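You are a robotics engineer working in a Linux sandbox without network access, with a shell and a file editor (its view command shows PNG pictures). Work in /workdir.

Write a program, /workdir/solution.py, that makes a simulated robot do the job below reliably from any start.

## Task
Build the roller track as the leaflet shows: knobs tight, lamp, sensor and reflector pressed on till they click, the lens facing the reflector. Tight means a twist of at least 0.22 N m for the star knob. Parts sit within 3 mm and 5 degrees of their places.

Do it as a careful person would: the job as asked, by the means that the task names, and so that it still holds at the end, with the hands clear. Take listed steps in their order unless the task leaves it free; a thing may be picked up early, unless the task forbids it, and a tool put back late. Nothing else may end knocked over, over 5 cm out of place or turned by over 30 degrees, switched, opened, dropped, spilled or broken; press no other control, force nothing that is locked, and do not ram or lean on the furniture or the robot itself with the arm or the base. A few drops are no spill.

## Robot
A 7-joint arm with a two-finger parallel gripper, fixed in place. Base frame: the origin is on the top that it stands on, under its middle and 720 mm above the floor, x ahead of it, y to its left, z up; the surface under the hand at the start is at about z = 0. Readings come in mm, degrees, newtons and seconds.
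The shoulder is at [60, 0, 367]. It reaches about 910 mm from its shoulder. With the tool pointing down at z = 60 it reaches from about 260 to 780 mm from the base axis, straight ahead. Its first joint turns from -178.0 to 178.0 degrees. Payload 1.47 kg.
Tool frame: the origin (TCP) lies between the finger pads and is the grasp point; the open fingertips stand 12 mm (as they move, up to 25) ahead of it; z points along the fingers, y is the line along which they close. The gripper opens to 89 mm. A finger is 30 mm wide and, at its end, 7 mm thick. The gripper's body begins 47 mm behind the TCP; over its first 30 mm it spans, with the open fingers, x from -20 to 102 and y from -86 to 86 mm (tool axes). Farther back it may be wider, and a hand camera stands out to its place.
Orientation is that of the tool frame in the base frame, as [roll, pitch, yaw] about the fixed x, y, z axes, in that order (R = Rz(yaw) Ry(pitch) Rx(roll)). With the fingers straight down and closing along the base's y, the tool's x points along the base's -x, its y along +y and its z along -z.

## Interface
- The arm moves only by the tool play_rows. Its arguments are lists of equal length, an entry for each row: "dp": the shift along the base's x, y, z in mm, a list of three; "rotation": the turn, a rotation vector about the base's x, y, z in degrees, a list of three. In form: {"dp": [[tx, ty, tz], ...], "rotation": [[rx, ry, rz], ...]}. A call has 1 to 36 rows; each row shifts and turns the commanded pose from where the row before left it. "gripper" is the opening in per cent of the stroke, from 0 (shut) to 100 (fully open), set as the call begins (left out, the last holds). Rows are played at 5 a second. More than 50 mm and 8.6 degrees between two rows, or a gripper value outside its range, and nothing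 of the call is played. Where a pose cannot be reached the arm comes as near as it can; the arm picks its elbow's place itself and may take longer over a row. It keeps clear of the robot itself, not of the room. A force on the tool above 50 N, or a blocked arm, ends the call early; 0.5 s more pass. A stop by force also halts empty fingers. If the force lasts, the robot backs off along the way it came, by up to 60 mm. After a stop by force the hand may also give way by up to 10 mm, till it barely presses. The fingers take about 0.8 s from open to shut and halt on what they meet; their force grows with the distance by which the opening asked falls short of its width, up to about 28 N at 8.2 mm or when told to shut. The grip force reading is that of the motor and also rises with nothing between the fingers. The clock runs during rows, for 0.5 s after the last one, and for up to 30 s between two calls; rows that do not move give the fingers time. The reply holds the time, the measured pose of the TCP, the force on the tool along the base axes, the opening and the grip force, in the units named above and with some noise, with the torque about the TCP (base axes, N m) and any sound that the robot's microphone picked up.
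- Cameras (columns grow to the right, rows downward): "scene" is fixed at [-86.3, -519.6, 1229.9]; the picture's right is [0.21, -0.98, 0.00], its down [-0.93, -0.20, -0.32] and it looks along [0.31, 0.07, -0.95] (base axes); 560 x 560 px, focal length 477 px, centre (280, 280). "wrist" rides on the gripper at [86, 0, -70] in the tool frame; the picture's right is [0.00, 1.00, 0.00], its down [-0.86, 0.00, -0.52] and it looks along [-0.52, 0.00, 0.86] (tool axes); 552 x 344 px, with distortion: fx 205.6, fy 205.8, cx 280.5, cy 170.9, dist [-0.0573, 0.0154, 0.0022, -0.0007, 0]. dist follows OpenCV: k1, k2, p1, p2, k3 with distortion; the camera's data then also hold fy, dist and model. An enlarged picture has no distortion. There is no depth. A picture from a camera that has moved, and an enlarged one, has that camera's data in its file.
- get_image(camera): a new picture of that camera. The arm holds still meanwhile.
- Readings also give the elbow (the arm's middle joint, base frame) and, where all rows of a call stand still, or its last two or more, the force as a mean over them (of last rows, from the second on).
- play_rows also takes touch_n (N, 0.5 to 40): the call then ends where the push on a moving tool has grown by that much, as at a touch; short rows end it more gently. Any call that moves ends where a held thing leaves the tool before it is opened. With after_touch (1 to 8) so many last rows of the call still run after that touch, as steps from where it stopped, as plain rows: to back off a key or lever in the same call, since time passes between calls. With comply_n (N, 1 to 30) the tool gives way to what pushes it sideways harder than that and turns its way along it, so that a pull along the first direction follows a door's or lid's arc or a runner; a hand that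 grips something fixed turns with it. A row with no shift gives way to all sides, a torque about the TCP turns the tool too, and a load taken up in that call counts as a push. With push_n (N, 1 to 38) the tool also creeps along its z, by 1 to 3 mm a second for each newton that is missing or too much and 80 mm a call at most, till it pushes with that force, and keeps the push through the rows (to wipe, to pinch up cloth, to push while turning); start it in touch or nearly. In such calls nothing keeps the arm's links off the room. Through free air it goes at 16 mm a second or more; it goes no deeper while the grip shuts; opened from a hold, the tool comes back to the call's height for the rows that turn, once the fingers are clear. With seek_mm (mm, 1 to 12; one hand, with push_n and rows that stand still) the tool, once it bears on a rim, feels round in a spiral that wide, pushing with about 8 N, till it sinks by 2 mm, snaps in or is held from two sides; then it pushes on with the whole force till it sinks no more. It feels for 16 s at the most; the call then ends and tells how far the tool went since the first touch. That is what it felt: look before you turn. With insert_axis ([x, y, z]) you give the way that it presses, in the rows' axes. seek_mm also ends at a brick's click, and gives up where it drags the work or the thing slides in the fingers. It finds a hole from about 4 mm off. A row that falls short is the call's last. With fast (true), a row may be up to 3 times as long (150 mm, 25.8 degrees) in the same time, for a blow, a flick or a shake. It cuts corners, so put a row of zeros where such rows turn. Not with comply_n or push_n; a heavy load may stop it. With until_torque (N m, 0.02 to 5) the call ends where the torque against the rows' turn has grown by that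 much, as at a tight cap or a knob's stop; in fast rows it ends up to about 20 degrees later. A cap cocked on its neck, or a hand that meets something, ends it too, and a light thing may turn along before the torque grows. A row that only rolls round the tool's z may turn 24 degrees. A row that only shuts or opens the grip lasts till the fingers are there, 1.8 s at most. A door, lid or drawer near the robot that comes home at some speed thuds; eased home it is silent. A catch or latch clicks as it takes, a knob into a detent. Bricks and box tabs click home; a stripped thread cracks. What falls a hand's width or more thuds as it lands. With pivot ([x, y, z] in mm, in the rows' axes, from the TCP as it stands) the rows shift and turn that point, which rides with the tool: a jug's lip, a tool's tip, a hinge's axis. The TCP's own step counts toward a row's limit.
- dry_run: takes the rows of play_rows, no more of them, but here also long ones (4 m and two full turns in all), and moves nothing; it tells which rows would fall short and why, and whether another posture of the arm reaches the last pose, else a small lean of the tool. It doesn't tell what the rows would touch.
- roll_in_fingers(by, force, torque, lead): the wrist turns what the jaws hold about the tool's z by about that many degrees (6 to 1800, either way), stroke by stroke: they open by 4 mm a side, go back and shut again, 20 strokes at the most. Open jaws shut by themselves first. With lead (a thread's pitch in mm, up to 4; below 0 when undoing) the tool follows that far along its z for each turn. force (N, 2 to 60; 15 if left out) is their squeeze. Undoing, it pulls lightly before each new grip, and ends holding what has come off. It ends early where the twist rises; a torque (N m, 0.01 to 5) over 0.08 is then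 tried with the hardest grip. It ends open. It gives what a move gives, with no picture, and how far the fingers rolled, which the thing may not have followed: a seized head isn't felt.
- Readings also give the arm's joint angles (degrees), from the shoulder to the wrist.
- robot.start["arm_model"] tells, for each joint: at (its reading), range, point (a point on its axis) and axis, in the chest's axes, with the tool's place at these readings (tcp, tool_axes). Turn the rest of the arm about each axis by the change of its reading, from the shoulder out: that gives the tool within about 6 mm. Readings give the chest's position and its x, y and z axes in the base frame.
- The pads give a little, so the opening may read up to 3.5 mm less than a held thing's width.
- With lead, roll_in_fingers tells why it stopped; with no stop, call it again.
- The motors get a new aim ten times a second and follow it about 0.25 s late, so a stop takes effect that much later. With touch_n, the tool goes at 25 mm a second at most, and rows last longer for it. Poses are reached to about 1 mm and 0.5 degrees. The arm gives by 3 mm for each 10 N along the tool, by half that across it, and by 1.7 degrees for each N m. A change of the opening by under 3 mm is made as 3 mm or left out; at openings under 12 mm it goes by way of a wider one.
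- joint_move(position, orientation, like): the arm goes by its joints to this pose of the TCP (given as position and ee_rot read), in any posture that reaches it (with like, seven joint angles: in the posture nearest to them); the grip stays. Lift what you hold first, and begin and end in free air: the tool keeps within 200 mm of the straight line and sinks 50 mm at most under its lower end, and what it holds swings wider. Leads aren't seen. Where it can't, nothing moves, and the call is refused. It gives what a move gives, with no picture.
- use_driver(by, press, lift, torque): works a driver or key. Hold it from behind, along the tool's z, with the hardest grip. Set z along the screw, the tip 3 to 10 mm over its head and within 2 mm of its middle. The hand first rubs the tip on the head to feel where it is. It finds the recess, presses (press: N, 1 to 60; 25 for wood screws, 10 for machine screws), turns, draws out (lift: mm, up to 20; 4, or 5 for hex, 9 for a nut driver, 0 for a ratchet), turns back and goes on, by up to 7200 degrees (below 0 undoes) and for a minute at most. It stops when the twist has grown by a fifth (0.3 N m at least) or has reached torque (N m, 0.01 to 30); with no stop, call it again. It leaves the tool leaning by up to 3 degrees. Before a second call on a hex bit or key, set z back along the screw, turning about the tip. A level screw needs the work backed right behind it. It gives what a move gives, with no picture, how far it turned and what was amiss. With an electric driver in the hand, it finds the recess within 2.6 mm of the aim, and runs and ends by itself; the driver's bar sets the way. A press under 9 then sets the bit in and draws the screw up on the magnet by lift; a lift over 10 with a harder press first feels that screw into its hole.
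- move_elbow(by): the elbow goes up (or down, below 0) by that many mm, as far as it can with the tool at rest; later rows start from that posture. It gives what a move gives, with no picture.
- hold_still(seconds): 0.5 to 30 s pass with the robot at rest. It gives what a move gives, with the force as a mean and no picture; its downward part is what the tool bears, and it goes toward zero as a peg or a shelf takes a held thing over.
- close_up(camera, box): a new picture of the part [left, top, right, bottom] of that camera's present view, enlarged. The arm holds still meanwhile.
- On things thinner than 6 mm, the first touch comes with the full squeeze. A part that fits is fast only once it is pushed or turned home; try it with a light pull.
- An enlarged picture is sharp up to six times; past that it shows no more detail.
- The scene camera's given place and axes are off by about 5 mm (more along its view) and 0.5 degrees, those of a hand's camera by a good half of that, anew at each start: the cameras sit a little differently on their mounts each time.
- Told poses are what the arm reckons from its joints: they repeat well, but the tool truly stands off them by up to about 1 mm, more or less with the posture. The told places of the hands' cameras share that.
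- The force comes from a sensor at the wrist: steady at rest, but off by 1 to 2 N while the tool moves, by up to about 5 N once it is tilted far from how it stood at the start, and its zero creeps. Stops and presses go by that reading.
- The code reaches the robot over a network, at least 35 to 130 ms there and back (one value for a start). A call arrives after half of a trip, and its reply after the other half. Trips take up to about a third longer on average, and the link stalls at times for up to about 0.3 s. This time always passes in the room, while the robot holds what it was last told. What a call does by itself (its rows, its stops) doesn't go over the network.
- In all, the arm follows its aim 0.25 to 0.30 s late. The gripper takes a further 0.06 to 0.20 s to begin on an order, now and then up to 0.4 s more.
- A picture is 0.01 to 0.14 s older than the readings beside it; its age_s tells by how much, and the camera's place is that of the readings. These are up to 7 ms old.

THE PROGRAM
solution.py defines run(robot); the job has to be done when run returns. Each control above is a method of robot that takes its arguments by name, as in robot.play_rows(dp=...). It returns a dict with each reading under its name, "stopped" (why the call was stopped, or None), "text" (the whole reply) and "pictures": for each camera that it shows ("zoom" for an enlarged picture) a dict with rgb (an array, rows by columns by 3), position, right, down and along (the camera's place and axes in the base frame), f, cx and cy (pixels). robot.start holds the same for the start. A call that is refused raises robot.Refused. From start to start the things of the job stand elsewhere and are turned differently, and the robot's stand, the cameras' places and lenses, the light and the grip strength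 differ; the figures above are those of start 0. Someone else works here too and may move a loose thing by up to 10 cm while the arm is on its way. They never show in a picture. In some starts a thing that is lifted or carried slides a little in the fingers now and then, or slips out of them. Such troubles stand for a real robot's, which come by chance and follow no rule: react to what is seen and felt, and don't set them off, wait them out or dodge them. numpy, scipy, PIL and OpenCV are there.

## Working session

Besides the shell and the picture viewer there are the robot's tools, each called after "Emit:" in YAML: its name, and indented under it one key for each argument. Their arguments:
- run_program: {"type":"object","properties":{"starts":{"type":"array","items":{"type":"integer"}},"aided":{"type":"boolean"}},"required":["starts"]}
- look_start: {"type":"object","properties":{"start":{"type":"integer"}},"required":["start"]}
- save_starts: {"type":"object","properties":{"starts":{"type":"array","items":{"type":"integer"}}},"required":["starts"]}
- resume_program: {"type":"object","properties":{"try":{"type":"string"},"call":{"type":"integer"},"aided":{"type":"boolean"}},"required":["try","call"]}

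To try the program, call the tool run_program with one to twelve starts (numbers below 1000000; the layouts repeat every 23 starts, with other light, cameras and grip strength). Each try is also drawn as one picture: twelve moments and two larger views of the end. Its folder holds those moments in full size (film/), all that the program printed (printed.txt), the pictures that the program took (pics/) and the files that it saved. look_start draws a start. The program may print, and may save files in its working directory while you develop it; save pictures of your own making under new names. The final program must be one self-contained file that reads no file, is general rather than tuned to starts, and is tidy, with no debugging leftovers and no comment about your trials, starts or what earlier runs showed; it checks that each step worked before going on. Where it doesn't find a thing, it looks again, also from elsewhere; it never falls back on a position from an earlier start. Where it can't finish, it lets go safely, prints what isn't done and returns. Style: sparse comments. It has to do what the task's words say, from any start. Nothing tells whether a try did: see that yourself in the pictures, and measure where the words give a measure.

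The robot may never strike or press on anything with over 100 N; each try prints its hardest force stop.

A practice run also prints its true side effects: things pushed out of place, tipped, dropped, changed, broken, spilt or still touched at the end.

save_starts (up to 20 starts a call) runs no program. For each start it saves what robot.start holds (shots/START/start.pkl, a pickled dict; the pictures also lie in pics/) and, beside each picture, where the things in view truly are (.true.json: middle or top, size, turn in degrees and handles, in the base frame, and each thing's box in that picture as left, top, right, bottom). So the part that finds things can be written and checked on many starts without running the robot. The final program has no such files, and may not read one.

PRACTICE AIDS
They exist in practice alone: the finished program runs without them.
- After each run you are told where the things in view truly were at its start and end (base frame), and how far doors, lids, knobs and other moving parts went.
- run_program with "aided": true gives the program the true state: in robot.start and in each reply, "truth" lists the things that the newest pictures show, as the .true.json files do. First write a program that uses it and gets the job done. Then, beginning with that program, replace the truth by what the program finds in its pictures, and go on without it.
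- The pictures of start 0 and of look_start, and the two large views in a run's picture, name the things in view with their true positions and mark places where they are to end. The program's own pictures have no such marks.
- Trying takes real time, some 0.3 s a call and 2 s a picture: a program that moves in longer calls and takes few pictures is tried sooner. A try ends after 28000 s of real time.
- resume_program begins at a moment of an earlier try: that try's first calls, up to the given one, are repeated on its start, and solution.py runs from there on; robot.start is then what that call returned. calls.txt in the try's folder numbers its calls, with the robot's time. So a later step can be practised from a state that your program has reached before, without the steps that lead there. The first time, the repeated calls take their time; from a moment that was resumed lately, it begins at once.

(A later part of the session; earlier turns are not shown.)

```bash
cd /workdir && cat src/e_arm.py src/f_plan.py
```

```text
# ---------------------------------------------------------------- the arm

DOWN = np.diag([1.0, -1.0, -1.0])
STILL = [0.0, 0.0, 0.0]


class Kinematics:
    """The arm's joints, with the elbow kept upright."""

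    def __init__(self, start):
        model = start["arm_model"]
        chest = pose(start["chest position"], np.array(start["chest axes"]).T)
        self.at = np.array(model["at"])
        self.points = put(chest, model["point"])
        self.axes = unit(np.array(model["axis"]) @ chest[:3, :3].T)
        self.tool = chest @ pose(model["tcp"], np.array(model["tool_axes"]).T)
        self.limits = np.array(model["range"]) + np.outer([5, 5, 5, 4, 20, 5, 12], [1, -1])
        self.limits[3, 0] = 24
        self.shoulder = self.points[1]

    def forward(self, q):
        R, t, points, axes = np.eye(3), np.zeros(3), np.empty((7, 3)), np.empty((7, 3))
        for k in range(7):
            points[k], axes[k] = R @ self.points[k] + t, R @ self.axes[k]
            R = R @ turn(self.axes[k], q[k] - self.at[k])
            t = points[k] - R @ self.points[k]
        return pose(t, R) @ self.tool, points, axes

    def may_reach(self, T):
        wrist = T[:3, 3] - 247 * T[:3, 2] - self.shoulder
        return norm(wrist - 76 * unit(wrist - (wrist @ T[:3, 2]) * T[:3, 2])) < 655

    def solve(self, T, seed=None):
        """The joint angles for a pose, or None."""
        if seed is None:
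            wrist = T[:3, 3] - 247 * T[:3, 2] - self.shoulder
            bend = np.degrees(np.arccos(np.clip((norm(wrist) - 76) / 660, 0.2, 0.97)))
            lift = 85 - bend - np.degrees(np.arcsin(unit(wrist)[2]))
            spin = wrap(heading(wrist) - heading(T[:3, 0]))
            q = np.array([heading(wrist), lift, 0, 2 * bend + 10, 0, max(170 - lift - 2 * bend, 25), spin])
        else:
            q = np.array(seed, float)
        for _ in range(25):
            now, points, axes = self.forward(q)
            R = T[:3, :3] @ now[:3, :3].T
            error = np.r_[(T[:3, 3] - now[:3, 3]) / 300, (R - R.T)[[2, 0, 1], [1, 2, 0]] / 2]
            if np.abs(error).max() < 1e-3:
                if seed is None:
                    q[6] = wrap(q[6])
                return q if np.all((q > self.limits[:, 0]) & (q < self.limits[:, 1])) and np.trace(R) > 2 else None
            J = np.r_[np.cross(axes, now[:3, 3] - points).T / 300, axes.T]
            J[:, 2] *= 0.15
            step = J.T @ np.linalg.solve(J @ J.T + 1e-4 * np.eye(6), error)
            step[2] *= 0.15
            q += np.degrees(step) * min(1, 0.4 / np.abs(step).max())
        return None

    def polar(self, T, roll):
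        """Bearing, radius, height, lean (two angles) and the spin nearest to the last joint's angle."""
        p = T[:3, 3] - self.shoulder * [1, 1, 0]
        R = turn(Z, -heading(p)) @ T[:3, :3]
        lean = unit(np.cross(-Z, R[:, 2])) * angle(-Z, R[:, 2])
        spin = -heading(Rotation.from_rotvec(-lean, degrees=True).apply(R[:, 0]))
        return np.array([heading(p), norm(p[:2]), p[2], lean[0], lean[1], roll + wrap(spin - roll)])

    def from_polar(self, bearing, radius, height, lean_x, lean_y, spin):
        lean = Rotation.from_rotvec([lean_x, lean_y, 0], degrees=True).as_matrix()
        return flat(*self.shoulder[:2], 0, bearing) @ pose((radius, 0, height), lean @ turn(Z, -spin) @ DOWN)


def between(A, B, share):
    R = Rotation.from_rotvec(rotvec(B @ inv(A)) * share, degrees=True).as_matrix()
    return pose(A[:3, 3] + share * (B[:3, 3] - A[:3, 3]), R @ A[:3, :3])


def row_count(A, B, step):
    return max(norm(B[:3, 3] - A[:3, 3]) / step, norm(rotvec(B @ inv(A))) / 8.0)


class Arm:
    def __init__(self, robot):
        self.robot = robot
        self.state = robot.start
        self.kin = Kinematics(robot.start)
        self.mount = np.eye(4)
        self.table = np.zeros(3)
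        self.camera = View(robot.start["pictures"]["wrist"])
        self.camera_place = inv(self.T) @ self.camera.told

    @property
    def T(self):
        return pose(self.state["position"], Rotation.from_euler("xyz", self.state["ee_rot"], degrees=True).as_matrix())

    @property
    def joints(self):
        return np.array(self.state["joint angles"])

    @property
    def width(self):
        return self.state["grip_width"]

    @property
    def force(self):
        return np.array(self.state.get("mean force", self.state["contact_force"]), float)

    def call(self, name, **arguments):
        self.state = getattr(self.robot, name)(**arguments)
        trace(self, name, arguments)
        return self.state["stopped"]

    def rows(self, shifts, turns=None, opening=None, **options):
        """Plays rows, in as many calls as they need; gives the reason of a stop."""
        shifts = np.array(shifts, float).reshape(-1, 3)
        turns = np.zeros_like(shifts) if turns is None else np.array(turns, float)
        if opening is not None:
            options["gripper"] = float(np.clip(100 * opening / STROKE, 0, 100))
        for k in np.array_split(np.arange(len(shifts)), (len(shifts) + 35) // 36):
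            if self.call("play_rows", dp=shifts[k].tolist(), rotation=turns[k].tolist(), **options):
                break
        return self.state["stopped"]

    def steps(self, path, step, start=None):
        """Rows along the poses, starting and ending gently."""
        path = [self.T if start is None else start, *path]
        marks = np.cumsum([0] + [row_count(a, b, step) + 1e-6 for a, b in zip(path, path[1:])])
        count = int(np.ceil(marks[-1]))
        pace = np.ones(count) if count < 3 else np.r_[0.4, np.ones(count), 0.4]
        poses = [path[0]]
        for mark in np.cumsum(pace) / pace.sum() * marks[-1]:
            k = min(np.searchsorted(marks, mark), len(path) - 1)
            poses.append(between(path[k - 1], path[k], (mark - marks[k - 1]) / (marks[k] - marks[k - 1])))
        return ([b[:3, 3] - a[:3, 3] for a, b in zip(poses, poses[1:])],
                [rotvec(b @ inv(a)) for a, b in zip(poses, poses[1:])])

    def follow(self, path, step=40, **options):
        return self.rows(*self.steps(path, step), **options)

    def grip(self, opening):
        self.rows([STILL], opening=opening)

    def wait(self, seconds=0.5):
        self.call("hold_still", seconds=seconds)

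    def reposture(self, T):
        q = self.kin.solve(T)
        self.call("joint_move", position=T[:3, 3].tolist(), like=q.tolist(),
                  orientation=Rotation.from_matrix(T[:3, :3]).as_euler("xyz", degrees=True).tolist())

    def picture(self, box):
        picture = self.robot.close_up(camera="wrist", box=[int(b) for b in box])["pictures"]["zoom"]
        view = View(picture, self.mount, self.T, round(self.width))
        view.table = self.table
        record(picture, self)
        return view

    def look(self, points):
        """An enlarged picture that takes in the points, as far as the camera sees them."""
        self.camera.told = self.T @ self.camera_place
        size = self.camera.size
        pixels = np.clip(self.camera.project(points), 0, size)
        low, high = pixels.min(0), pixels.max(0)
        half = np.minimum(np.maximum((high - low) / 2 + 8, 30), (170, 130))
        half = np.minimum(np.maximum(half, half[::-1] * 0.7), size / 2)
        middle = np.clip((low + high) / 2, half, size - half)
        return self.picture([*(middle - half), *(middle + half)])
# ---------------------------------------------------------------- planning

BACK_OFF = 75.0
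REGRIP = 6.0  # the cost of setting a part down to take it anew


class Hold:
    """Where the pads take a part: a point, the line across (or the axis of a round piece), the width there,
    and how far the fingertips pass that point. A hold with a max_tilt is good for fitting the part."""

    def __init__(self, centre, line, width, bites, cost=0.0, max_tilt=-1, round_=False):
        self.centre, self.line, self.width = np.array(centre, float), line, width
        self.bites, self.cost, self.max_tilt, self.round = bites, cost, max_tilt, round_

    def fits(self, tilt, slide):
        return abs(tilt) <= self.max_tilt and not slide


ROLLER_HOLDS = ([Hold((x, 0, 0), X, 30, (11, 8, 5.5), abs(x) / 10, 30 if abs(x) < 30 else -1, True) for x in (0, 15, -15, 32, -32, 47, -47)]
                + [Hold((x, 0, 0), X, 8, (9, 6), 9, round_=True) for x in (72, -72)])
HOLDS = {
    "steel roller": ROLLER_HOLDS,
    "brake roller": ROLLER_HOLDS,
    "guide rail": [Hold((x, -20, 14), Y, 4, (8, 5, 2, -1), abs(x) / 12, -1 if x else 0) for x in (0, 25, -25, 50, -50)],
    "star knob": [Hold((0, 0, 28), Z, 30, (6,), 0, 0, True), Hold((0, 0, 24), Z, 30, (12, 6), round_=True)],
    "end stop": [Hold((x, 0, 30), Y, 24, (12, 6, 0), abs(x) / 10, -1 if x else 0) for x in (0, 20, -20, 42, -42)],
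    "reflector": [Hold((0, 0.4, 41), Y, 8.8, (12, 7), 0, 0), Hold((0, 0, 40), Z, 26, (12, 7), 1.5, round_=True)],
    "light sensor": [Hold((0, 0, 38), X, 22, (13, 8), 0, 0), Hold((0, 0, 36), Z, 30, (12, 7), 1.5, round_=True)],
    "signal lamp": [Hold((0, 0, 28), Z, 30, (10, 7), 0, 0, True)],
}
SYMMETRY = {"steel roller": 180, "brake roller": 180, "end stop": 180, "star knob": 15, "signal lamp": 15}


@functools.lru_cache(maxsize=None)
def hand_points(width, fine=True):
    solids = finger_solids(width)
    tips, rest = solids[0::4] + solids[1::4], solids[2::4] + solids[3::4] + HAND_SOLIDS
    return np.vstack([skin(tips, 5 if fine else 14), skin(rest, 14 if fine else 28)])


@functools.lru_cache(maxsize=None)
def part_points(kind):
    return skin(BULKS[kind].solids, 10)


def clearance(points, bodies, limit):
    low, high = points.min(0), points.max(0)
    for bulk, T in bodies:
        centre = put(T, bulk.centre)
        if norm(centre - np.clip(centre, low, high)) < bulk.radius + limit:
            limit = min(limit, bulk.gap(put(inv(T), points), limit).min())
            if limit < -3:
                break
    return limit


def swept(points, direction, distances):
    return (points + np.multiply.outer(distances, direction)[:, None]).reshape(-1, 3)


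def crowding(gap):
    return 8 / gap - 1 if gap > 0.7 else np.inf


class Grasp:
    def __init__(self, T, hold, opening, in_hand, direct, lift, cost):
        self.T, self.hold, self.opening, self.in_hand = T, hold, opening, in_hand
        self.direct, self.lift, self.cost = direct, lift, cost

    @property
    def above(self):
        return shifted(self.T, -BACK_OFF * self.T[:3, 2])


class World:
    """What is known of the table, and which moves it allows."""

    def __init__(self, kin, frame, ground, fixtures):
        self.kin, self.frame, self.ground = kin, frame, ground
        self.fixtures = [(STAND, np.eye(4))] + fixtures
        self.things = []

    def bodies(self, *without):
        return [(FRAME_BULK, self.frame), *self.fixtures] + [(t.bulk, t.T) for t in self.things if t not in without]

    def masks(self):
        return [body for body in self.fixtures if body[0] is not TRAY_BULK]

    def intrusion(self, points):
        """How deep the points reach into things that have no name."""
        return max(0.0, (self.ground.chart.at(self.ground.clutter, points) - points[:, 2]).max())

    def posture(self, T, seed=None):
        q = self.kin.solve(T, seed) if self.kin.may_reach(T) else None
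        if q is None:
            return None
        forearm = np.linspace(*self.kin.forward(q)[1][[3, 5]], 8)
        return q if clearance(forearm, self.fixtures[1:], 70) > 65 else None

    def stances(self, thing):
        """Rows of (cost, hold, tool axes before tilting, tilt, lean, slide along the pads), cheapest first."""
        rows = []
        for hold in HOLDS[thing.kind]:
            line, leans = thing.T[:3, :3] @ hold.line, range(-36, 37, 6)
            if hold.round and abs(line[2]) > 0.7:
                across = [(thing.T[:3, :3] @ turn(Z, a) @ Y, 0.02 * abs(wrap(a, 60)) * (thing.kind == "star knob"))
                          for a in range(0, 360, 15)]
                leans = range(-18, 19, 6)
            elif hold.round:
                across = [(s * turn(line, a) @ unit(np.cross(line, Z)), abs(a) / 12) for a in range(-32, 33, 8) for s in (1, -1)]
                leans = [0]
            else:
                across = [(line, 0), (-line, 0)] * int(abs(line[2]) < 0.7)
            slides = (0, 7, -7) if thing.shape.radius < 40 else [0]
            for y, cost in across:
                z = unit(-Z + y[2] * y)
                R = np.c_[np.cross(y, z), y, z]
                for tilt, lean, slide in itertools.product(range(-48, 49, 6), leans, slides):
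                    extra = abs(tilt) / 10 + abs(lean) / 4 + abs(slide) / 4 + REGRIP * (not hold.fits(tilt, slide))
                    rows.append((hold.cost + cost + extra, hold, R, tilt, lean, slide))
        return sorted(rows, key=lambda row: row[0])

    def grasp(self, thing, target=None, ignore=(), near=None, worst=30.0):
        """The best way to take a thing; direct if it can be fitted at the target in that grip."""
        bodies = [b for b in self.bodies(thing, *ignore) if norm(put(b[1], b[0].centre) - thing.centre) < b[0].radius + 380]
        best, seats = None, {}
        for cost, hold, R, tilt, lean, slide in self.stances(thing):
            if cost >= worst:
                break
            square = pose(put(thing.T, hold.centre), R @ turn(Y, tilt))
            if near is not None:
                cost += min(norm(rotvec(square @ inv(near))) / 100, 0.8)
            for bite in hold.bites:
                offset = pose((slide, 0, bite - tip_depth(hold.width)))
                T = square @ pose(R=turn(X, lean)) @ offset
                total = cost + (hold.bites[0] - bite) / 4
                if total >= worst or not self.kin.may_reach(T):
                    continue
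                in_hand = inv(square @ offset) @ thing.T
                direct = hold.fits(tilt, slide) and target is not None
                if direct:
                    key = id(hold), tilt, hold.round or in_hand[:3, :3].round(1).tobytes()
                    if key not in seats:
                        seats[key] = self.seating(thing, in_hand, hold.width, target) is not None
                    direct, total = seats[key], total + REGRIP * (not seats[key])
                shut = put(T, hand_points(round(hold.width)))
                if total >= worst or shut[:, 2].min() < 1.9:
                    continue
                fit_cost, opening = self.entry(thing, T, hold.width, bodies, worst - total)
                if opening is None:
                    continue
                q = self.posture(T)
                if q is None or self.posture(shifted(T, -BACK_OFF * T[:3, 2]), q) is None:
                    break
                lift_cost, lift = self.exit(thing, T, shut, q, bodies)
                total += fit_cost + lift_cost + max(0, abs(q[6]) - 130) / 30 + min(self.intrusion(shut), 80) / 10
                if total < worst:
                    worst, best = total, Grasp(T, hold, opening, in_hand, direct, lift, total)
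        return best

    def entry(self, thing, T, width, bodies, worst):
        """The cost and the opening with which the fingers get down round a thing."""
        best = worst, None
        shut = clearance(put(T, hand_points(round(width))), bodies, 8)
        for spare in (22, 32, 14, 9) if crowding(shut) < worst else ():
            opening = round(width + spare)
            points = swept(put(T, hand_points(opening)), -T[:3, 2], [0, 7, 16, 30, 50, BACK_OFF])
            own = clearance(points[points[:, 2] < 120], [(thing.bulk, thing.T)], 8)
            cost = 0.5 * crowding(own + 1) + (spare != 22) * 0.1
            if cost < best[0]:
                cost += crowding(clearance(points, bodies, shut))
                best = min(best, (cost, opening), key=lambda pair: pair[0])
        return best

    def exit(self, thing, T, hand, q, bodies):
        """The cost and the direction of the first lift."""
        points = np.vstack([hand[::2], put(thing.T, part_points(thing.kind))])
        best = np.inf, None
        for direction in (Z, unit(Z - T[:3, 2]), -T[:3, 2]):
            gap = clearance(swept(points, direction, [12, 22, 34, 48, BACK_OFF]), bodies, 4)
            if gap > -1.5 and 1 - gap / 4 < best[0] - 0.1 and self.posture(shifted(T, BACK_OFF * direction), q) is not None:
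                best = 1 - gap / 4, direction
        return best

    def variants(self, kind, in_hand, place):
        """The tool's poses that put a held part at a place."""
        if "roller" in kind:
            x = in_hand[:3, 0]
            y = unit(np.cross(-Z, x))
            in_hand = pose(in_hand[:3, 3], np.c_[x, y, np.cross(x, y)])
        return [place @ flat(0, 0, 0, yaw) @ inv(in_hand) for yaw in range(0, 360, SYMMETRY.get(kind, 360))]

    def seating(self, thing, in_hand, width, target, near=None):
        """The tool's pose that fits a held part at the target, or None."""
        bodies, best = self.bodies(thing), (np.inf, None)
        for T in self.variants(thing.kind, in_hand, target):
            q = self.posture(T)
            if q is None:
                continue
            cost = max(0, abs(q[6]) - 110) / 30 + (0 if near is None else abs(q[6] - near) / 150)
            if cost < best[0]:
                cost += crowding(1 + clearance(swept(put(T, hand_points(round(width) + 8)), Z, [0, 12, 30]), bodies, 7))
                best = min(best, (cost, T), key=lambda pair: pair[0])
        return best[1]

    def parking(self, thing, in_hand, width):
        """The tool's pose that sets a held part down on the bare table, where it is easy to take, or None."""
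        chart, bodies = self.ground.chart, self.bodies(thing)
        free = (self.ground.clutter == 0) & (self.ground.top > 0) & ~chart.covered(bodies, [2, 15, 30, TOP - 2, 80], 4)
        free &= ~chart.covered([(OPENING, self.frame)], [TOP - 2], 4)
        room = cv2.distanceTransform(free.astype("u1"), cv2.DIST_L2, 3) * chart.cell
        spots = chart.xy[::2, ::2][room[::2, ::2] > 30]
        radius = norm(spots - self.kin.shoulder[:2])
        half = (thing.shape.vertices.max(0) - thing.shape.vertices.min(0)) / 2
        spine = np.outer(np.linspace(-1, 1, 9), X * max(half[0] - half[1], 0))
        rows = []
        for yaw in range(0, 360, 15):
            least = chart.at(room, spots[:, None] + (spine @ turn(Z, yaw).T)[:, :2]).min(1) - half[1]
            cost = (np.clip(60 - least, 0, None) / 8 + (norm(spots - thing.centre[:2]) + norm(spots - self.frame[:2, 3])) / 300
                    + np.clip(np.abs(radius - 470) - 130, 0, None) / 15)
            rows += [(cost[k], flat(*spots[k], 15 * ("roller" in thing.kind), yaw)) for k in np.argsort(cost)[:150:5] if least[k] > 12]
        best = np.inf, None
        for cost, place in sorted(rows, key=lambda row: row[0]):
            if cost >= best[0]:
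                break
            T = self.variants(thing.kind, in_hand, place)[0]
            q = self.posture(T)
            if q is None or self.posture(shifted(T, BACK_OFF * Z), q) is None:
                continue
            hand = put(T, hand_points(round(width) + 20, False))
            points = np.vstack([swept(hand, Z, [0, 30, BACK_OFF]), swept(hand, -T[:3, 2], [30, BACK_OFF])])
            cost += 3 * crowding(clearance(points, bodies, 20) / 2.5) + abs(q[6]) / 150 + self.intrusion(hand) / 10
            if cost < best[0] and self.grasp(Thing(thing.kind, place), ignore=[thing], worst=3):
                best = cost, T
        return best[1]

    def route(self, start, roll, goal, load, bodies):
        """The lowest clear path round the shoulder between two poses, for the load's points (tool frame), or None."""
        q = self.kin.solve(goal)
        if q is None:
            return None
        a, b = self.kin.polar(start, roll), self.kin.polar(goal, q[6])

        def margin(poses):
            points = np.vstack([put(T, load) for T in poses])
            return min(clearance(points, bodies, 16), points[:, 2].min(), 16 - self.intrusion(points) / 4)

        needed = min(margin([start]), margin([goal])) - 1.5
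        for height, bulge in [(0, 0)] + list(itertools.product((120, 150, 190, 240, 300, 350, 410), (0, 1))):
            knots = [a, a.copy(), (a + b) / 2, b.copy(), b]
            for knot in knots[1:4]:
                knot[2] = max(knot[2], height)
            if bulge:
                knots[2][[1, 3, 4]] = 420, 0, 0
            line = [a]
            for u, v in zip(knots, knots[1:]):
                count = np.abs((v - u) * [np.radians(max(u[1], v[1])), 1, 1, 3, 3, 2.5]).max() / 24
                line += list(np.linspace(u, v, int(np.ceil(count)) + 1)[1:])
            poses = [self.kin.from_polar(*x) for x in line[1:]] or [goal]
            if margin(poses) < needed:
                continue
            seed = q
            for T in poses[:0:-2]:
                seed = self.posture(T, seed * [1, 1, 0, 1, 1, 1, 1])
                if seed is None:
                    break
            else:
                return poses
        return None
```

```bash
cd /workdir && cat src/g_job.py src/z_dbg.py dev.py t7.py fs.py truth.py | cut -c1-260; tail -40 runs/008_start7/log.txt
```

```text
# ---------------------------------------------------------------- the job

# In the leaflet's order: the part, its place on the frame, and the height at which it begins to go in.
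STEPS = ([("steel roller", flat(u, 0, TOP - 6, 90), 21) for u in SLOTS[:5]]
         + [("brake roller", flat(SLOTS[5], 0, TOP - 6, 90), 21)]
         + [("guide rail", flat(0, 80, TOP), 16), ("guide rail", flat(0, -80, TOP, 180), 16)]
         + [("star knob", flat(u, v, TOP + 3), 13) for u, v in STUDS]
         + [("end stop", flat(PIN_U, 0, TOP, 90), 26),
            ("reflector", flat(PEG_U, SIDE_V, TOP, 180), 15),
            ("light sensor", flat(PEG_U, -SIDE_V, TOP), 15),
            ("signal lamp", flat(SOCKET_U, SIDE_V, TOP), 12)])


class Trouble(Exception):
    """A step didn't go as it should."""


class Job:
    def __init__(self, robot):
        self.arm = Arm(robot)
        self.kin = self.arm.kin
        self.world = None
        self.held = self.hold = self.in_hand = None

    # ------------------------------------------------------------ looking

    def sweep(self, stops):
        """Wide pictures from high stops round the shoulder."""
        arm, views = self.arm, []
        width, height = arm.camera.size
        for stop in stops:
            line = np.linspace(self.kin.polar(arm.T, arm.joints[6]), stop, 12)
            arm.follow([self.kin.from_polar(*x) for x in line[1:]])
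            arm.wait()
            views += [arm.picture((left, 0, left + 0.58 * width, 0.58 * height)) for left in (0, 0.42 * width)]
        return views

    def survey(self):
        arm = self.arm
        scene = View(arm.robot.start["pictures"]["scene"])
        blue = np.argwhere(scene.rgb[..., 2] > 1.5 * scene.rgb[..., 0] + 10)[:, ::-1]
        centre = np.median(scene.on_level(blue, TOP), 0) if len(blue) > 50 else arm.T[:3, 3]
        bearing = heading(centre - self.kin.shoulder)
        stops = [(bearing + b, 450, 380, 0, 0, 90) for b in (75, 45, 15, -15, -42)]
        stops += [(bearing + b, 450, 380, 0, 0, -90) for b in (-45, -15, 15, 45, 75)]
        arm.follow([shifted(arm.T, Z * (400 - arm.T[2, 3]))], opening=STROKE)
        arm.reposture(self.kin.from_polar(*stops[0]))
        views = self.sweep(stops)
        arm.table[:] = table_colour(views, centre)
        frame = find_frame(views, centre)
        if frame is None:
            raise Trouble("the frame isn't in sight")
        ground = Ground(views, frame)
        self.world = world = World(self.kin, frame, ground, find_fixtures(ground, frame))
        chart = Chart(views, put(frame, (40, 0, 0)), 640, 3, world.masks())
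        for kind, spec in KINDS.items():
            world.things += find_parts(chart, ground, kind, spec.count, world.bodies())
        ground.explain(world.bodies())

    def sight(self, thing):
        """Updates a loose thing's pose from here; False if it isn't there."""
        self.arm.wait()
        view = self.arm.look(put(thing.T, swept(thing.shape.vertices, X, [-12, 12])))
        seen = match([view], thing.kind, [thing.T], self.world.bodies(thing), 8)
        log(f"  sight {thing.kind} {seen.centre.round(1)} moved {untwist(inv(thing.T) @ seen.T).round(1)} score {seen.score:.2f}")
        show(view, [(thing.shape, seen.T)])
        if seen.score > 0.3:
            thing.T = seen.T
        return seen.score > 0.3

    def inspect(self):
        """Updates the held part's pose in the hand."""
        arm, thing = self.arm, self.held
        T = arm.T @ self.in_hand
        view = arm.look(put(T, swept(thing.shape.vertices, Z, [-6, 6])))
        about = pose(put(T, self.hold.centre), arm.T[:3, :3])
        spin = 15 if thing.kind == "star knob" else 1
        T, quality, _ = fit([view], thing.shape, T, [3, 0.7, 3, 2, 5, spin], 6, about=about)
        score = quality * np.sqrt(agreement([view], thing.shape, T))
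        change = untwist(inv(about) @ T @ inv(self.in_hand) @ inv(arm.T) @ about)
        log(f"  in hand {thing.kind} change {change.round(1)} quality {quality:.2f} score {score:.2f}")
        show(view, [(thing.shape, T)])
        self.in_hand, thing.T = inv(arm.T) @ T, T

    def refit_frame(self, place):
        """The frame's pose as it looks from here, judged near a place on it."""
        world = self.world
        view = self.arm.look(put(world.frame, corners((-70, 70), (-70, 70), [0]) + place[:3, 3]))
        blockers = [(t.shape, t.T) for t in world.things]
        T, quality, amount = fit([view], FRAME, world.frame, [2, 2, 0, 0, 0, 0.3], 4, blockers, pose((world.frame @ place)[:3, 3]))
        log(f"  frame {untwist(inv(world.frame @ pose(place[:3, 3])) @ T @ pose(place[:3, 3])).round(1)} quality {quality:.2f} amount {amount:.0f}")
        show(view, [(FRAME, T)], blockers)
        return T if quality > 0.4 else world.frame

    # ------------------------------------------------------------ moving

    def travel(self, goal, opening=None):
        arm = self.arm
        load = hand_points(round(max(arm.width, opening or 0)), False)
        if self.held:
            load = np.vstack([load, put(self.in_hand, part_points(self.held.kind))])
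        path = self.world.route(arm.T, arm.joints[6], goal, load, self.world.bodies(self.held))
        if path is None:
            raise Trouble("no clear way")
        if arm.follow(path, 32 if self.held else 42, opening=opening):
            raise Trouble(arm.state["stopped"])
        if abs(arm.joints[2]) > 25:
            arm.call("move_elbow", by=200)
        if row_count(arm.T, goal, 20) > 0.3:
            raise Trouble("the arm fell short")

    def pick(self, thing, target=None):
        """Takes a thing up; tells whether it can be fitted at the target in that grip."""
        arm, looked = self.arm, False
        for _ in range(5):
            grasp = self.world.grasp(thing, target, near=arm.T)
            if grasp is None:
                raise Trouble(f"no way to grip the {thing.kind}")
            log(f"  grasp {thing.kind} cost {grasp.cost:.1f} hold {grasp.hold.centre} open {grasp.opening} direct {grasp.direct} z {grasp.T[:3, 2].round(2)}")
            if looked and row_count(arm.T, grasp.above, 12) < 1.6:
                break
            self.travel(grasp.above, grasp.opening)
            looked = self.sight(thing)
            if not looked:
                raise Trouble(f"the {thing.kind} has been moved")
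        arm.follow([grasp.above], 15, opening=grasp.opening)
        arm.follow([grasp.T], 15, touch_n=6)
        if norm(arm.T[:3, 3] - grasp.T[:3, 3]) > 3:
            raise Trouble("the fingers met something")
        arm.grip(0)
        if not grasp.hold.width - 5 < arm.width < grasp.hold.width + 12:
            raise Trouble("the grip is empty")
        self.held, self.hold, self.in_hand = thing, grasp.hold, grasp.in_hand
        if arm.follow([shifted(arm.T, BACK_OFF * grasp.lift)], 14):
            raise Trouble(arm.state["stopped"])
        arm.wait()
        self.inspect()
        return grasp.direct

    def release(self, spare=12):
        arm = self.arm
        self.held.T = arm.T @ self.in_hand
        self.held = None
        arm.grip(self.hold.width + spare)
        arm.follow([shifted(arm.T, -60 * arm.T[:3, 2])], 18)

    def park(self):
        arm, thing = self.arm, self.held
        T = self.world.parking(thing, self.in_hand, self.hold.width)
        if T is None:
            raise Trouble("no room to set a part down")
        self.travel(shifted(T, 50 * Z))
        arm.follow([shifted(T, -6 * Z)], 10, touch_n=4)
        self.release(20)
        thing.T = flat(*thing.T[:2, 3], 15 * ("roller" in thing.kind), heading(thing.T[:3, 0]))

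    def seat(self, place, lead_in):
        """Lowers the held part onto its place; gives how far it stands above it."""
        arm, world, thing = self.arm, self.world, self.held
        T = world.seating(thing, self.in_hand, self.hold.width, world.frame @ place, arm.joints[6])
        if T is None:
            raise Trouble("the part can't be fitted in this grip")
        self.travel(shifted(T, (lead_in + 28) * Z))
        arm.wait()
        self.inspect()
        target = self.refit_frame(place) @ place
        T = min(world.variants(thing.kind, self.in_hand, target), key=lambda V: row_count(V, arm.T, 1e3))
        for above in (12, 3):
            arm.follow([shifted(T, (lead_in + above) * Z)], 10)
        log("  error", untwist(inv(T) @ shifted(arm.T, -(lead_in + 3) * Z)).round(2))
        arm.follow([shifted(T, -3 * Z)], 3, touch_n=5)
        log("  error", untwist(inv(T) @ arm.T).round(2))
        return T

    def install(self, kind, place, lead_in):
        world, arm = self.world, self.arm
        loose = [t for t in world.things if t.kind == kind and not t.fitted]
        thing = min(loose, key=lambda t: (not self.inside(t), norm(t.centre - arm.T[:3, 3])))
        for _ in range(3):
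            if self.pick(thing, world.frame @ place):
                break
            self.park()
        T = self.seat(place, lead_in)
        if kind == "star knob":
            experiment_knob(self, T)
        elif kind in ("reflector", "light sensor", "signal lamp"):
            experiment_press(self, T)
        self.release()
        thing.fitted, thing.T = True, world.frame @ place
        self.sight(thing)
        thing.T = world.frame @ place

    def inside(self, thing):
        return not thing.fitted and OPENING.gap(put(inv(self.world.frame), thing.centre)[None], 10)[0] < 5
import pickle, time
SHOTS = []
LOG = None
def log(*a):
    global LOG
    if LOG is None: LOG = open('log.txt', 'w')
    print(*a, file=LOG, flush=True)
def record(picture, arm):
    p = dict(picture); p['tool'] = arm.T; p['width'] = round(arm.width); p['mount'] = arm.mount.copy(); p['table'] = arm.table.copy(); p['t'] = arm.state['t']
    log(f'    # picture {len(SHOTS)}')
    SHOTS.append(p)
def trace(arm, name, a):
    r = arm.state
    o = {k: (round(v, 1) if isinstance(v, float) else v) for k, v in a.items() if k not in ('dp', 'rotation', 'like', 'position', 'orientation')}
    d = np.round(np.sum(a['dp'], 0), 1).tolist() if 'dp' in a else ''
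    extra = {k: v for k, v in r.items() if k not in ('stopped', 'text', 't', 'position', 'ee_rot', 'contact_force', 'torque', 'grip_width', 'gripper_force', 'joint angles', 'elbow', "joints allow a turn about the tool's z of", 'chest position', 'chest axes', '
    log(f"    . {r['t']} {name[:5]} {d} {o} p{r['position']} r{r['ee_rot']} F{r.get('mean force', r['contact_force'])} T{r['torque']} w{r['grip_width']}/{r['gripper_force']} q{np.round(r['joint angles']).astype(int).tolist()} {r['stopped'] or ''} {extra or ''}
def dump():
    pickle.dump(SHOTS, open('shots.pkl', 'wb'))
SHOWN = []
def show(v, items, blockers=()):
    im = v.rgb.copy()
    for shape, T in items:
        eye = put(inv(T), v.eye); P, _, _, _, _, con = shape.outline(eye, 6 * norm(eye - shape.centre) / v.f); P = put(T, P)
        ok = ~v.hidden(P, blockers) & v.shows(P)
        for (a, b), c in zip(v.project(P[ok]), con[ok]):
            cv2.circle(im, (int(a * 16), int(b * 16)), 14, (0, 255, 0) if c else (255, 0, 255), -1, cv2.LINE_AA, 4)
    cv2.imwrite(f'fit{len(SHOTS) - 1:03d}.jpg', im[..., ::-1])
class Counted:
    def __init__(self, robot, n=0): self.r, self.n, self.start, self.Refused = robot, n, robot.start, robot.Refused
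    def __getattr__(self, name):
        def f(**a):
            self.n += 1
            return getattr(self.r, name)(**a)
        return f
def checkpoint(job, k):
    w = job.world; views, clear = w.ground.chart.views, w.ground.chart.clear; w.ground.chart.views = w.ground.chart.clear = []
    d = dict(k=k, calls=job.arm.robot.n, frame=w.frame, ground=w.ground.__dict__ | dict(chart=w.ground.chart.__dict__), fixtures=[(b is LEAFLET_BULK, T) for b, T in w.fixtures[1:]],
             things=[(t.kind, t.T, t.fitted) for t in w.things], mount=job.arm.mount, table=job.arm.table, start=job.arm.robot.start)
    pickle.dump(d, open(f'state{k:02d}.pkl', 'wb')); log(f'CHECKPOINT {k} calls {job.arm.robot.n} t {job.arm.state["t"]}')
    w.ground.chart.views, w.ground.chart.clear = views, clear
def restore(robot, path):
    d = pickle.load(open(path, 'rb')); r = Counted(robot, d['calls']); r.start = d['start']; job = Job(r)
    job.arm.mount[:] = d['mount']; job.arm.table[:] = d['table']; job.arm.wait()
    g = Ground.__new__(Ground); g.__dict__ = dict(d['ground']); g.chart = Chart.__new__(Chart); g.chart.__dict__ = d['ground']['chart']
    job.world = World(job.kin, d['frame'], g, [(LEAFLET_BULK if l else TRAY_BULK, T) for l, T in d['fixtures']])
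    for kind, T, fitted in d['things']:
        job.world.things.append(Thing(kind, T)); job.world.things[-1].fitted = fitted
    return job, d['k']
import glob,pickle,numpy as np,cv2
from sh import sheet
np.set_printoptions(precision=2,suppress=True,linewidth=170)
def source(): return '\n\n'.join(open(f).read() for f in sorted(glob.glob('/workdir/src/*.py')))
def load(r): return pickle.load(open(glob.glob(f'/workdir/runs/{r}*/shots.pkl')[0],'rb'))
for f in sorted(glob.glob('/workdir/src/*.py')): exec(compile(open(f).read(),f,'exec'))
def draw(v,items,k=1,blockers=()):
    im=cv2.resize(v.rgb,None,fx=k,fy=k,interpolation=cv2.INTER_CUBIC).copy()
    for shape,T in items:
        eye=put(inv(T),v.eye); P,_,_,_,_,con=shape.outline(eye,5*norm(eye-shape.centre)/v.f/k); P=put(T,P)
        ok=~v.hidden(P,blockers)&(put(inv(v.T),P)[:,2]>20); uv=(v.project(P[ok])+.5)*k-.5
        for (a,b),c in zip(uv,con[ok]):
            if 0<=a<im.shape[1] and 0<=b<im.shape[0]: cv2.circle(im,(int(a*16),int(b*16)),12,(0,255,0) if c else (255,0,255),-1,cv2.LINE_AA,4)
    return im
from truth import TRUTH, frame_of
def views_of(r):
    out=[]
    for p in load(r):
        v=View(p,p.get('mount'),p['tool'],p['width']); v.table=p.get('table',np.zeros(3)); out.append(v)
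    return out
def true_pose(n,x,y,z,yaw):
    if 'roller' in n: return flat(x,y,z,yaw+90)
    if n=='light sensor': return flat(x,y,0,yaw)@pose((0,-2.5,0))
    return flat(x,y,0,yaw)
def crop(v,items,centre,half=90,size=300,blockers=()):
    s=v.f/norm(v.eye-centre); k=size/(2*half*s); c=(v.project(centre)+.5)*k-.5
    im=draw(v,items,k,blockers); return cv2.getRectSubPix(im,(size,size),(float(c[0]),float(c[1])))
from t3 import *
import io,contextlib,os
def world_of(k):
    f=f'tmp/w{k}.pkl'
    st=pickle.load(open(f'shots/{k}/start.pkl','rb')); kin=Kinematics(st)
    if not os.path.exists(f):
        with contextlib.redirect_stdout(io.StringIO()): V,F,fx,things=survey(k)
        G=Ground(V,F); w=World(kin,F,G,fx); w.things=things; G.explain(w.bodies()); G.chart.views=[];G.chart.clear=[]
        pickle.dump((F,G,[(b is LEAFLET_BULK,T) for b,T in fx]),open(f,'wb'))
    F,G,fx=pickle.load(open(f,'rb'))
    w=World(kin,F,G,[(LEAFLET_BULK if l else TRAY_BULK,T) for l,T in fx])
    w.things=[Thing(t[0],true_pose(*t[:4],t[4]+(90 if t[0]=='end stop' else 180 if t[0]=='reflector' else 0))) for t in TRUTH[k]]
    return w
PL={'steel roller':flat(-26,0,45,90),'brake roller':flat(130,0,45,90),'guide rail':flat(0,80,51),'star knob':flat(90,86,54),'end stop':flat(200,0,51,90),'reflector':flat(168,86,51,180),'light sensor':flat(168,-86,51),'signal lamp':flat(-170,86,51)}
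if __name__=='__main__':
  for k in eval(sys.argv[1]):
    w=world_of(k); out=[]; tt=0
    for t in w.things:
        t0=time.time(); g=w.grasp(t,w.frame@PL[t.kind]); dt=time.time()-t0; tt+=dt
        if g is None: out.append(f'NONE {t.kind} {t.centre[:2].round()} {dt:.0f}s'); continue
        if g.cost>9.6:
            s=f'{t.kind.split()[-1]} r{norm(t.centre[:2]-[60,0]):.0f} c{g.cost:.1f} x{g.hold.centre[0]:.0f} w{g.hold.width}/{g.opening} tilt{np.degrees(np.arcsin(g.T[2,0])):.0f} lean{np.degrees(np.arcsin(g.T[2,1])):.0f} {dt:.1f}s'
            if not g.direct:
                t0=time.time(); P=w.parking(t,g.in_hand,g.hold.width); s+=f' park {None if P is None else P[:2,3].round()} {time.time()-t0:.1f}s'
            out.append(s)
    print(k,f'{tt:.0f}s\n   '+'\n   '.join(out),flush=True)
import sys,glob,cv2
from sh import sheet
d=glob.glob(f'runs/{sys.argv[1]}')[0]; idx=list(eval(sys.argv[2])); ims=[];lab=[]
import os
for i in idx:
    f=f'{d}/fit{i:03d}.jpg'
    if os.path.exists(f):
        im=cv2.imread(f)[...,::-1]; s=min(552/im.shape[1],400/im.shape[0]); ims.append(cv2.resize(im,None,fx=s,fy=s,interpolation=cv2.INTER_AREA)); lab.append(i)
sheet(ims,'tmp/a.png',int(sys.argv[3]),float(sys.argv[4]),lab)
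import numpy as np
K=['steel roller']*5+['brake roller']+['guide rail']*2+['end stop']+['star knob']*4+['light sensor','reflector','signal lamp']
RAW={
0:"63 -297 15 29;195 -17 21 -90;195 -79 21 -90;428 110 15 74;351 -17 21 -90;351 -79 21 -90;356 -370 11 -90;422 -752 11 -142;171 -669 23 -72;233 -309 18 -79;-42 -552 18 148;66 -405 18 -145;76 -483 18 144;232 -375 25 -17;579 -490 27 94;244 -781 26 -93",
1:"245 95 21 -90;245 33 21 -90;245 -29 21 -90;552 85 15 -59;386 31 21 171;297 -320 15 15;422 -253 11 -94;466 -578 11 -18;398 -744 23 178;428 -454 18 48;260 -648 18 -145;236 -717 18 39;81 -757 18 -48;160 -450 25 -138;257 -446 27 55;151 -600 26 85",
2:"272 -78 15 -87;245 33 21 -90;102 -248 15 179;472 168 15 70;401 33 21 -90;401 -29 21 -90;429 -247 11 -101;430 -579 11 93;278 -276 23 174;267 -786 18 -71;268 -391 18 137;320 -554 18 -137;76 -571 18 -134;566 -528 25 0;163 -557 27 2;204 -640 26 17",
3:"245 195 21 -90;245 133 21 -90;245 71 21 -90;562 176 15 97;401 133 21 -90;401 71 21 -90;434 -146 11 86;452 -465 11 -90;364 -418 23 -91;360 -535 18 27;306 -330 18 165;98 -275 18 -34;130 -444 18 -159;227 -522 25 68;134 -675 27 -22;550 -613 26 -151",
4:"245 95 21 -90;58 -196 15 -55;324 -83 15 90;420 142 20 4;401 33 21 -90;287 -222 15 -25;428 -272 11 -96;431 -637 11 -169;86 -664 23 82;106 -332 18 27;93 -475 18 107;312 -453 18 -113;314 -354 18 -129;231 -725 25 -108;232 -588 27 -170;360 -766 26 22",
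5:"245 95 21 -90;245 33 21 -90;89 -263 15 131;401 95 21 -90;401 33 21 -90;401 -29 21 -90;420 -223 11 -84;500 -607 11 -97;68 -621 23 -170;424 -479 18 -6;240 -549 18 -53;134 -541 18 170;355 -726 18 155;63 -358 25 84;127 -597 27 -47;152 -482 26 -64",
6:"177 170 21 -45;221 126 21 -45;414 -28 15 10;365 412 15 -79;331 236 21 -45;375 192 21 -45;550 75 11 -42;863 -80 11 116;381 -305 23 92;358 -172 18 -160;514 -387 18 129;623 -448 18 -120;658 -340 18 -38;734 -149 25 -149;567 -158 27 53;736 -384 26 -143",
7:"245 95 21 -90;245 33 21 -90;245 -29 21 -90;401 95 21 -90;401 33 21 -90;401 -29 21 -90;440 -229 11 -84;449 -622 11 -88;283 -388 23 52;90 -289 18 6;139 -720 18 147;215 -607 18 34;129 -445 18 37;121 -774 25 66;134 -579 27 -62;594 -513 26 135",
8:"245 95 21 -90;570 132 15 -42;245 -29 21 -90;401 95 21 -90;401 33 21 -90;401 -29 21 -90;439 -311 11 86;507 -633 11 -114;283 -637 23 29;190 -773 18 175;116 -472 18 -134;109 -573 18 106;264 -356 18 -5;196 -603 25 168;324 -421 27 -7;356 -562 26 12",
9:"245 95 21 -90;133 -216 15 20;230 -63 21 -50;431 171 15 72;401 33 21 -90;418 -76 15 -90;447 -271 11 -94;534 -645 11 139;271 -656 23 -155;294 -760 18 113;105 -452 18 145;274 -414 18 -32;63 -697 18 129;177 -610 25 -29;164 -560 27 173;359 -749 26 132",
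10:"216 -188 15 -147;185 91 21 -45;229 47 21 -45;305 358 15 72;295 201 21 -45;339 157 21 -45;487 49 11 -51;797 -197 11 -40;552 -565 23 92;587 -489 18 146;336 -224 18 -98;704 -497 18 -113;707 -254 18 160;707 -355 25 173;486 -356 27 178;449 -126 26 0",
11:"245 95 21 -90;245 33 21 -90;278 -273 15 -157;401 95 21 -90;401 33 21 -90;343 -76 18 103;427 -260 11 -91;451 -688 11 150;74 -348 23 165;151 -610 18 74;134 -520 18 164;268 -664 18 -163;78 -474 18 -179;144 -357 25 -179;97 -747 27 -167;183 -721 26 125"}
TRUTH={k:[(n,*map(float,s.split())) for n,s in zip(K,v.split(';'))] for k,v in RAW.items()}
def frame_of(k):
    k%=23
    if k==0: return (234,-339,-90)
    if k==3: return (284,-189,-90)
    if k in(6,10):
        t=np.array(TRUTH[k][4][1:3]); d=np.array([284-401,-289-33]); c=np.sqrt(.5)
        return (t[0]+c*(d[0]-d[1]),t[1]+c*(d[0]+d[1]),-45)
    return (284,-289,-90)
    . 270.0 hold_  {'seconds': 0.5} p[344.3 -288.1 126.8] r[178.3 0.3 90.3] F[-0.1 0.23 -1.46] T[-0.04 0.01 0.0] w4.0/25.8 q[-48 10 2 144 2 25 -138]  
    # picture 54
  in hand guide rail change [ 0.1  0.  -0.1  0.  -0.  -0. ] quality 1.00 score 0.99
    # picture 55
  frame [-0.  -0.5  0.   0.   0.   0.4] quality 0.31 amount 65
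    . 271.2 play_ [-0.1 -0.9 -15.9] {} p[344.0 -289.3 110.8] r[178.3 0.2 90.3] F[-0.3 0.2 -1.5] T[-0.03 -0.01 -0.01] w4.0/25.7 q[-48 13 2 144 2 22 -138]  
    . 272.0 play_ [0.2 0.3 -8.9] {} p[344.2 -289.3 102.3] r[178.4 0.3 89.8] F[0.4 -0.1 -1.6] T[-0.02 0.08 -0.01] w4.0/25.5 q[-48 15 2 144 2 20 -137]  
  error [-0.31  0.03 -0.4  -0.05 -0.09  0.28]
    . 274.5 play_ [-0.0 0.3 -22.4] {'touch_n': 5} p[344.1 -289.3 85.4] r[178.5 0.2 90.0] F[-0.8 0.5 1.5] T[-0.15 0.14 0.0] w4.0/25.8 q[-48 18 2 143 1 18 -137] stopped in row 10: the force on the tool changed by as much as was asked; the commanded pose now lies on the row's line as far along as the tool got {'stopped in row 10': "the force on the tool changed by as much as was asked; the commanded pose now lies on the row's line as far along as the tool got"}
  error [-0.32 -0.01 -2.5   0.05  0.01  0.08]
    . 275.6 play_ [0.0 0.0 0.0] {'gripper': 18.0} p[344.1 -289.3 85.4] r[178.5 0.2 90.0] F[0.22 0.15 0.26] T[0.01 0.04 -0.01] w16.0/0.0 q[-48 18 2 143 1 18 -137]  
    . 277.4 play_ [-1.6 0.2 60.0] {} p[343.3 -288.7 145.3] r[178.5 0.2 90.0] F[-0.1 -0.1 0.1] T[0.02 -0.02 -0.01] w16.0/0.0 q[-48 7 2 144 1 28 -137]  
    . 278.4 hold_  {'seconds': 0.5} p[343.4 -288.8 145.1] r[178.6 0.2 90.0] F[0.0 0.14 0.29] T[-0.02 -0.01 -0.01] w16.0/0.0 q[-48 7 2 144 1 28 -137]  
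    # picture 56
  sight guide rail [ 364.1 -288.9   62. ] moved [ 0.4  0.   0.   0.   0.  -0.1] score 0.96
CHECKPOINT 7 calls 201 t 278.4
STEP 7 guide rail
  grasp guide rail cost 2.5 hold [  0. -20.  14.] open 36 direct True z [ 0.1   0.   -0.99]
    . 284.3 play_ [76.8 -331.7 -40.0] {'gripper': 40.4} p[419.6 -621.2 105.0] r[-174.1 0.2 -87.5] F[-0.4 -0.2 0.3] T[0.02 -0.07 0.0] w36.0/0.1 q[-51 69 -24 48 31 64 14]  
    . 285.3 hold_  {'seconds': 0.5} p[419.9 -620.7 104.8] r[-174.1 0.2 -87.3] F[-0.12 -0.01 0.32] T[-0.02 -0.01 -0.01] w36.0/0.0 q[-51 69 -24 49 31 64 14]  
    # picture 57
  sight guide rail [ 450.6 -621.2   11. ] moved [ 2.   0.8  0.   0.   0.  -0. ] score 0.81
  grasp guide rail cost 1.8 hold [  0. -20.  14.] open 36 direct True z [ 0.1   0.   -0.99]
    . 286.3 play_ [1.2 -1.7 0.3] {'gripper': 40.4} p[421.7 -622.0 106.1] r[-174.0 -0.5 -87.8] F[0.2 0.2 1.1] T[-0.05 0.03 -0.02] w36.0/0.1 q[-51 69 -24 49 31 63 15]  
    . 290.0 play_ [7.2 -0.0 -75.6] {'touch_n': 6} p[428.0 -622.5 29.8] r[-174.1 0.2 -87.8] F[-0.2 0.0 0.4] T[0.0 -0.04 0.0] w36.0/0.1 q[-54 82 -22 37 30 62 17]  
    . 291.4 play_ [0.0 0.0 0.0] {'gripper': 0.0} p[428.1 -622.7 30.2] r[-174.2 0.1 -87.8] F[-0.31 -0.07 0.47] T[-0.02 0.0 0.0] w4.0/25.5 q[-54 82 -22 36 30 62 17]  
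    . 293.6 play_ [0.0 0.0 75.0] {} p[428.3 -622.4 104.8] r[-174.2 0.1 -87.8] F[-0.4 -0.3 -1.3] T[0.04 -0.02 -0.01] w4.0/25.9 q[-52 72 -23 44 29 66 17]  
    . 294.7 hold_  {'seconds': 0.5} p[428.3 -622.4 104.6] r[-174.2 0.2 -87.8] F[-0.4 0.13 -1.26] T[-0.01 -0.03 -0.02] w4.0/26.0 q[-52 72 -23 44 29 66 17]  
    # picture 58
  in hand guide rail change [ 0.5 -0.2 -1.2 -1.2 -0.2  0. ] quality 1.00 score 0.99
Traceback (most recent call last):
  File "solution.py", line 1487, in run
    job.install(*STEPS[k])
    ~~~~~~~~~~~^^^^^^^^^^^
  File "solution.py", line 1406, in install
    T = self.seat(place, lead_in)
  File "solution.py", line 1385, in seat
    raise Trouble("the part can't be fitted in this grip")
<run_path>.Trouble: the part can't be fitted in this grip
```

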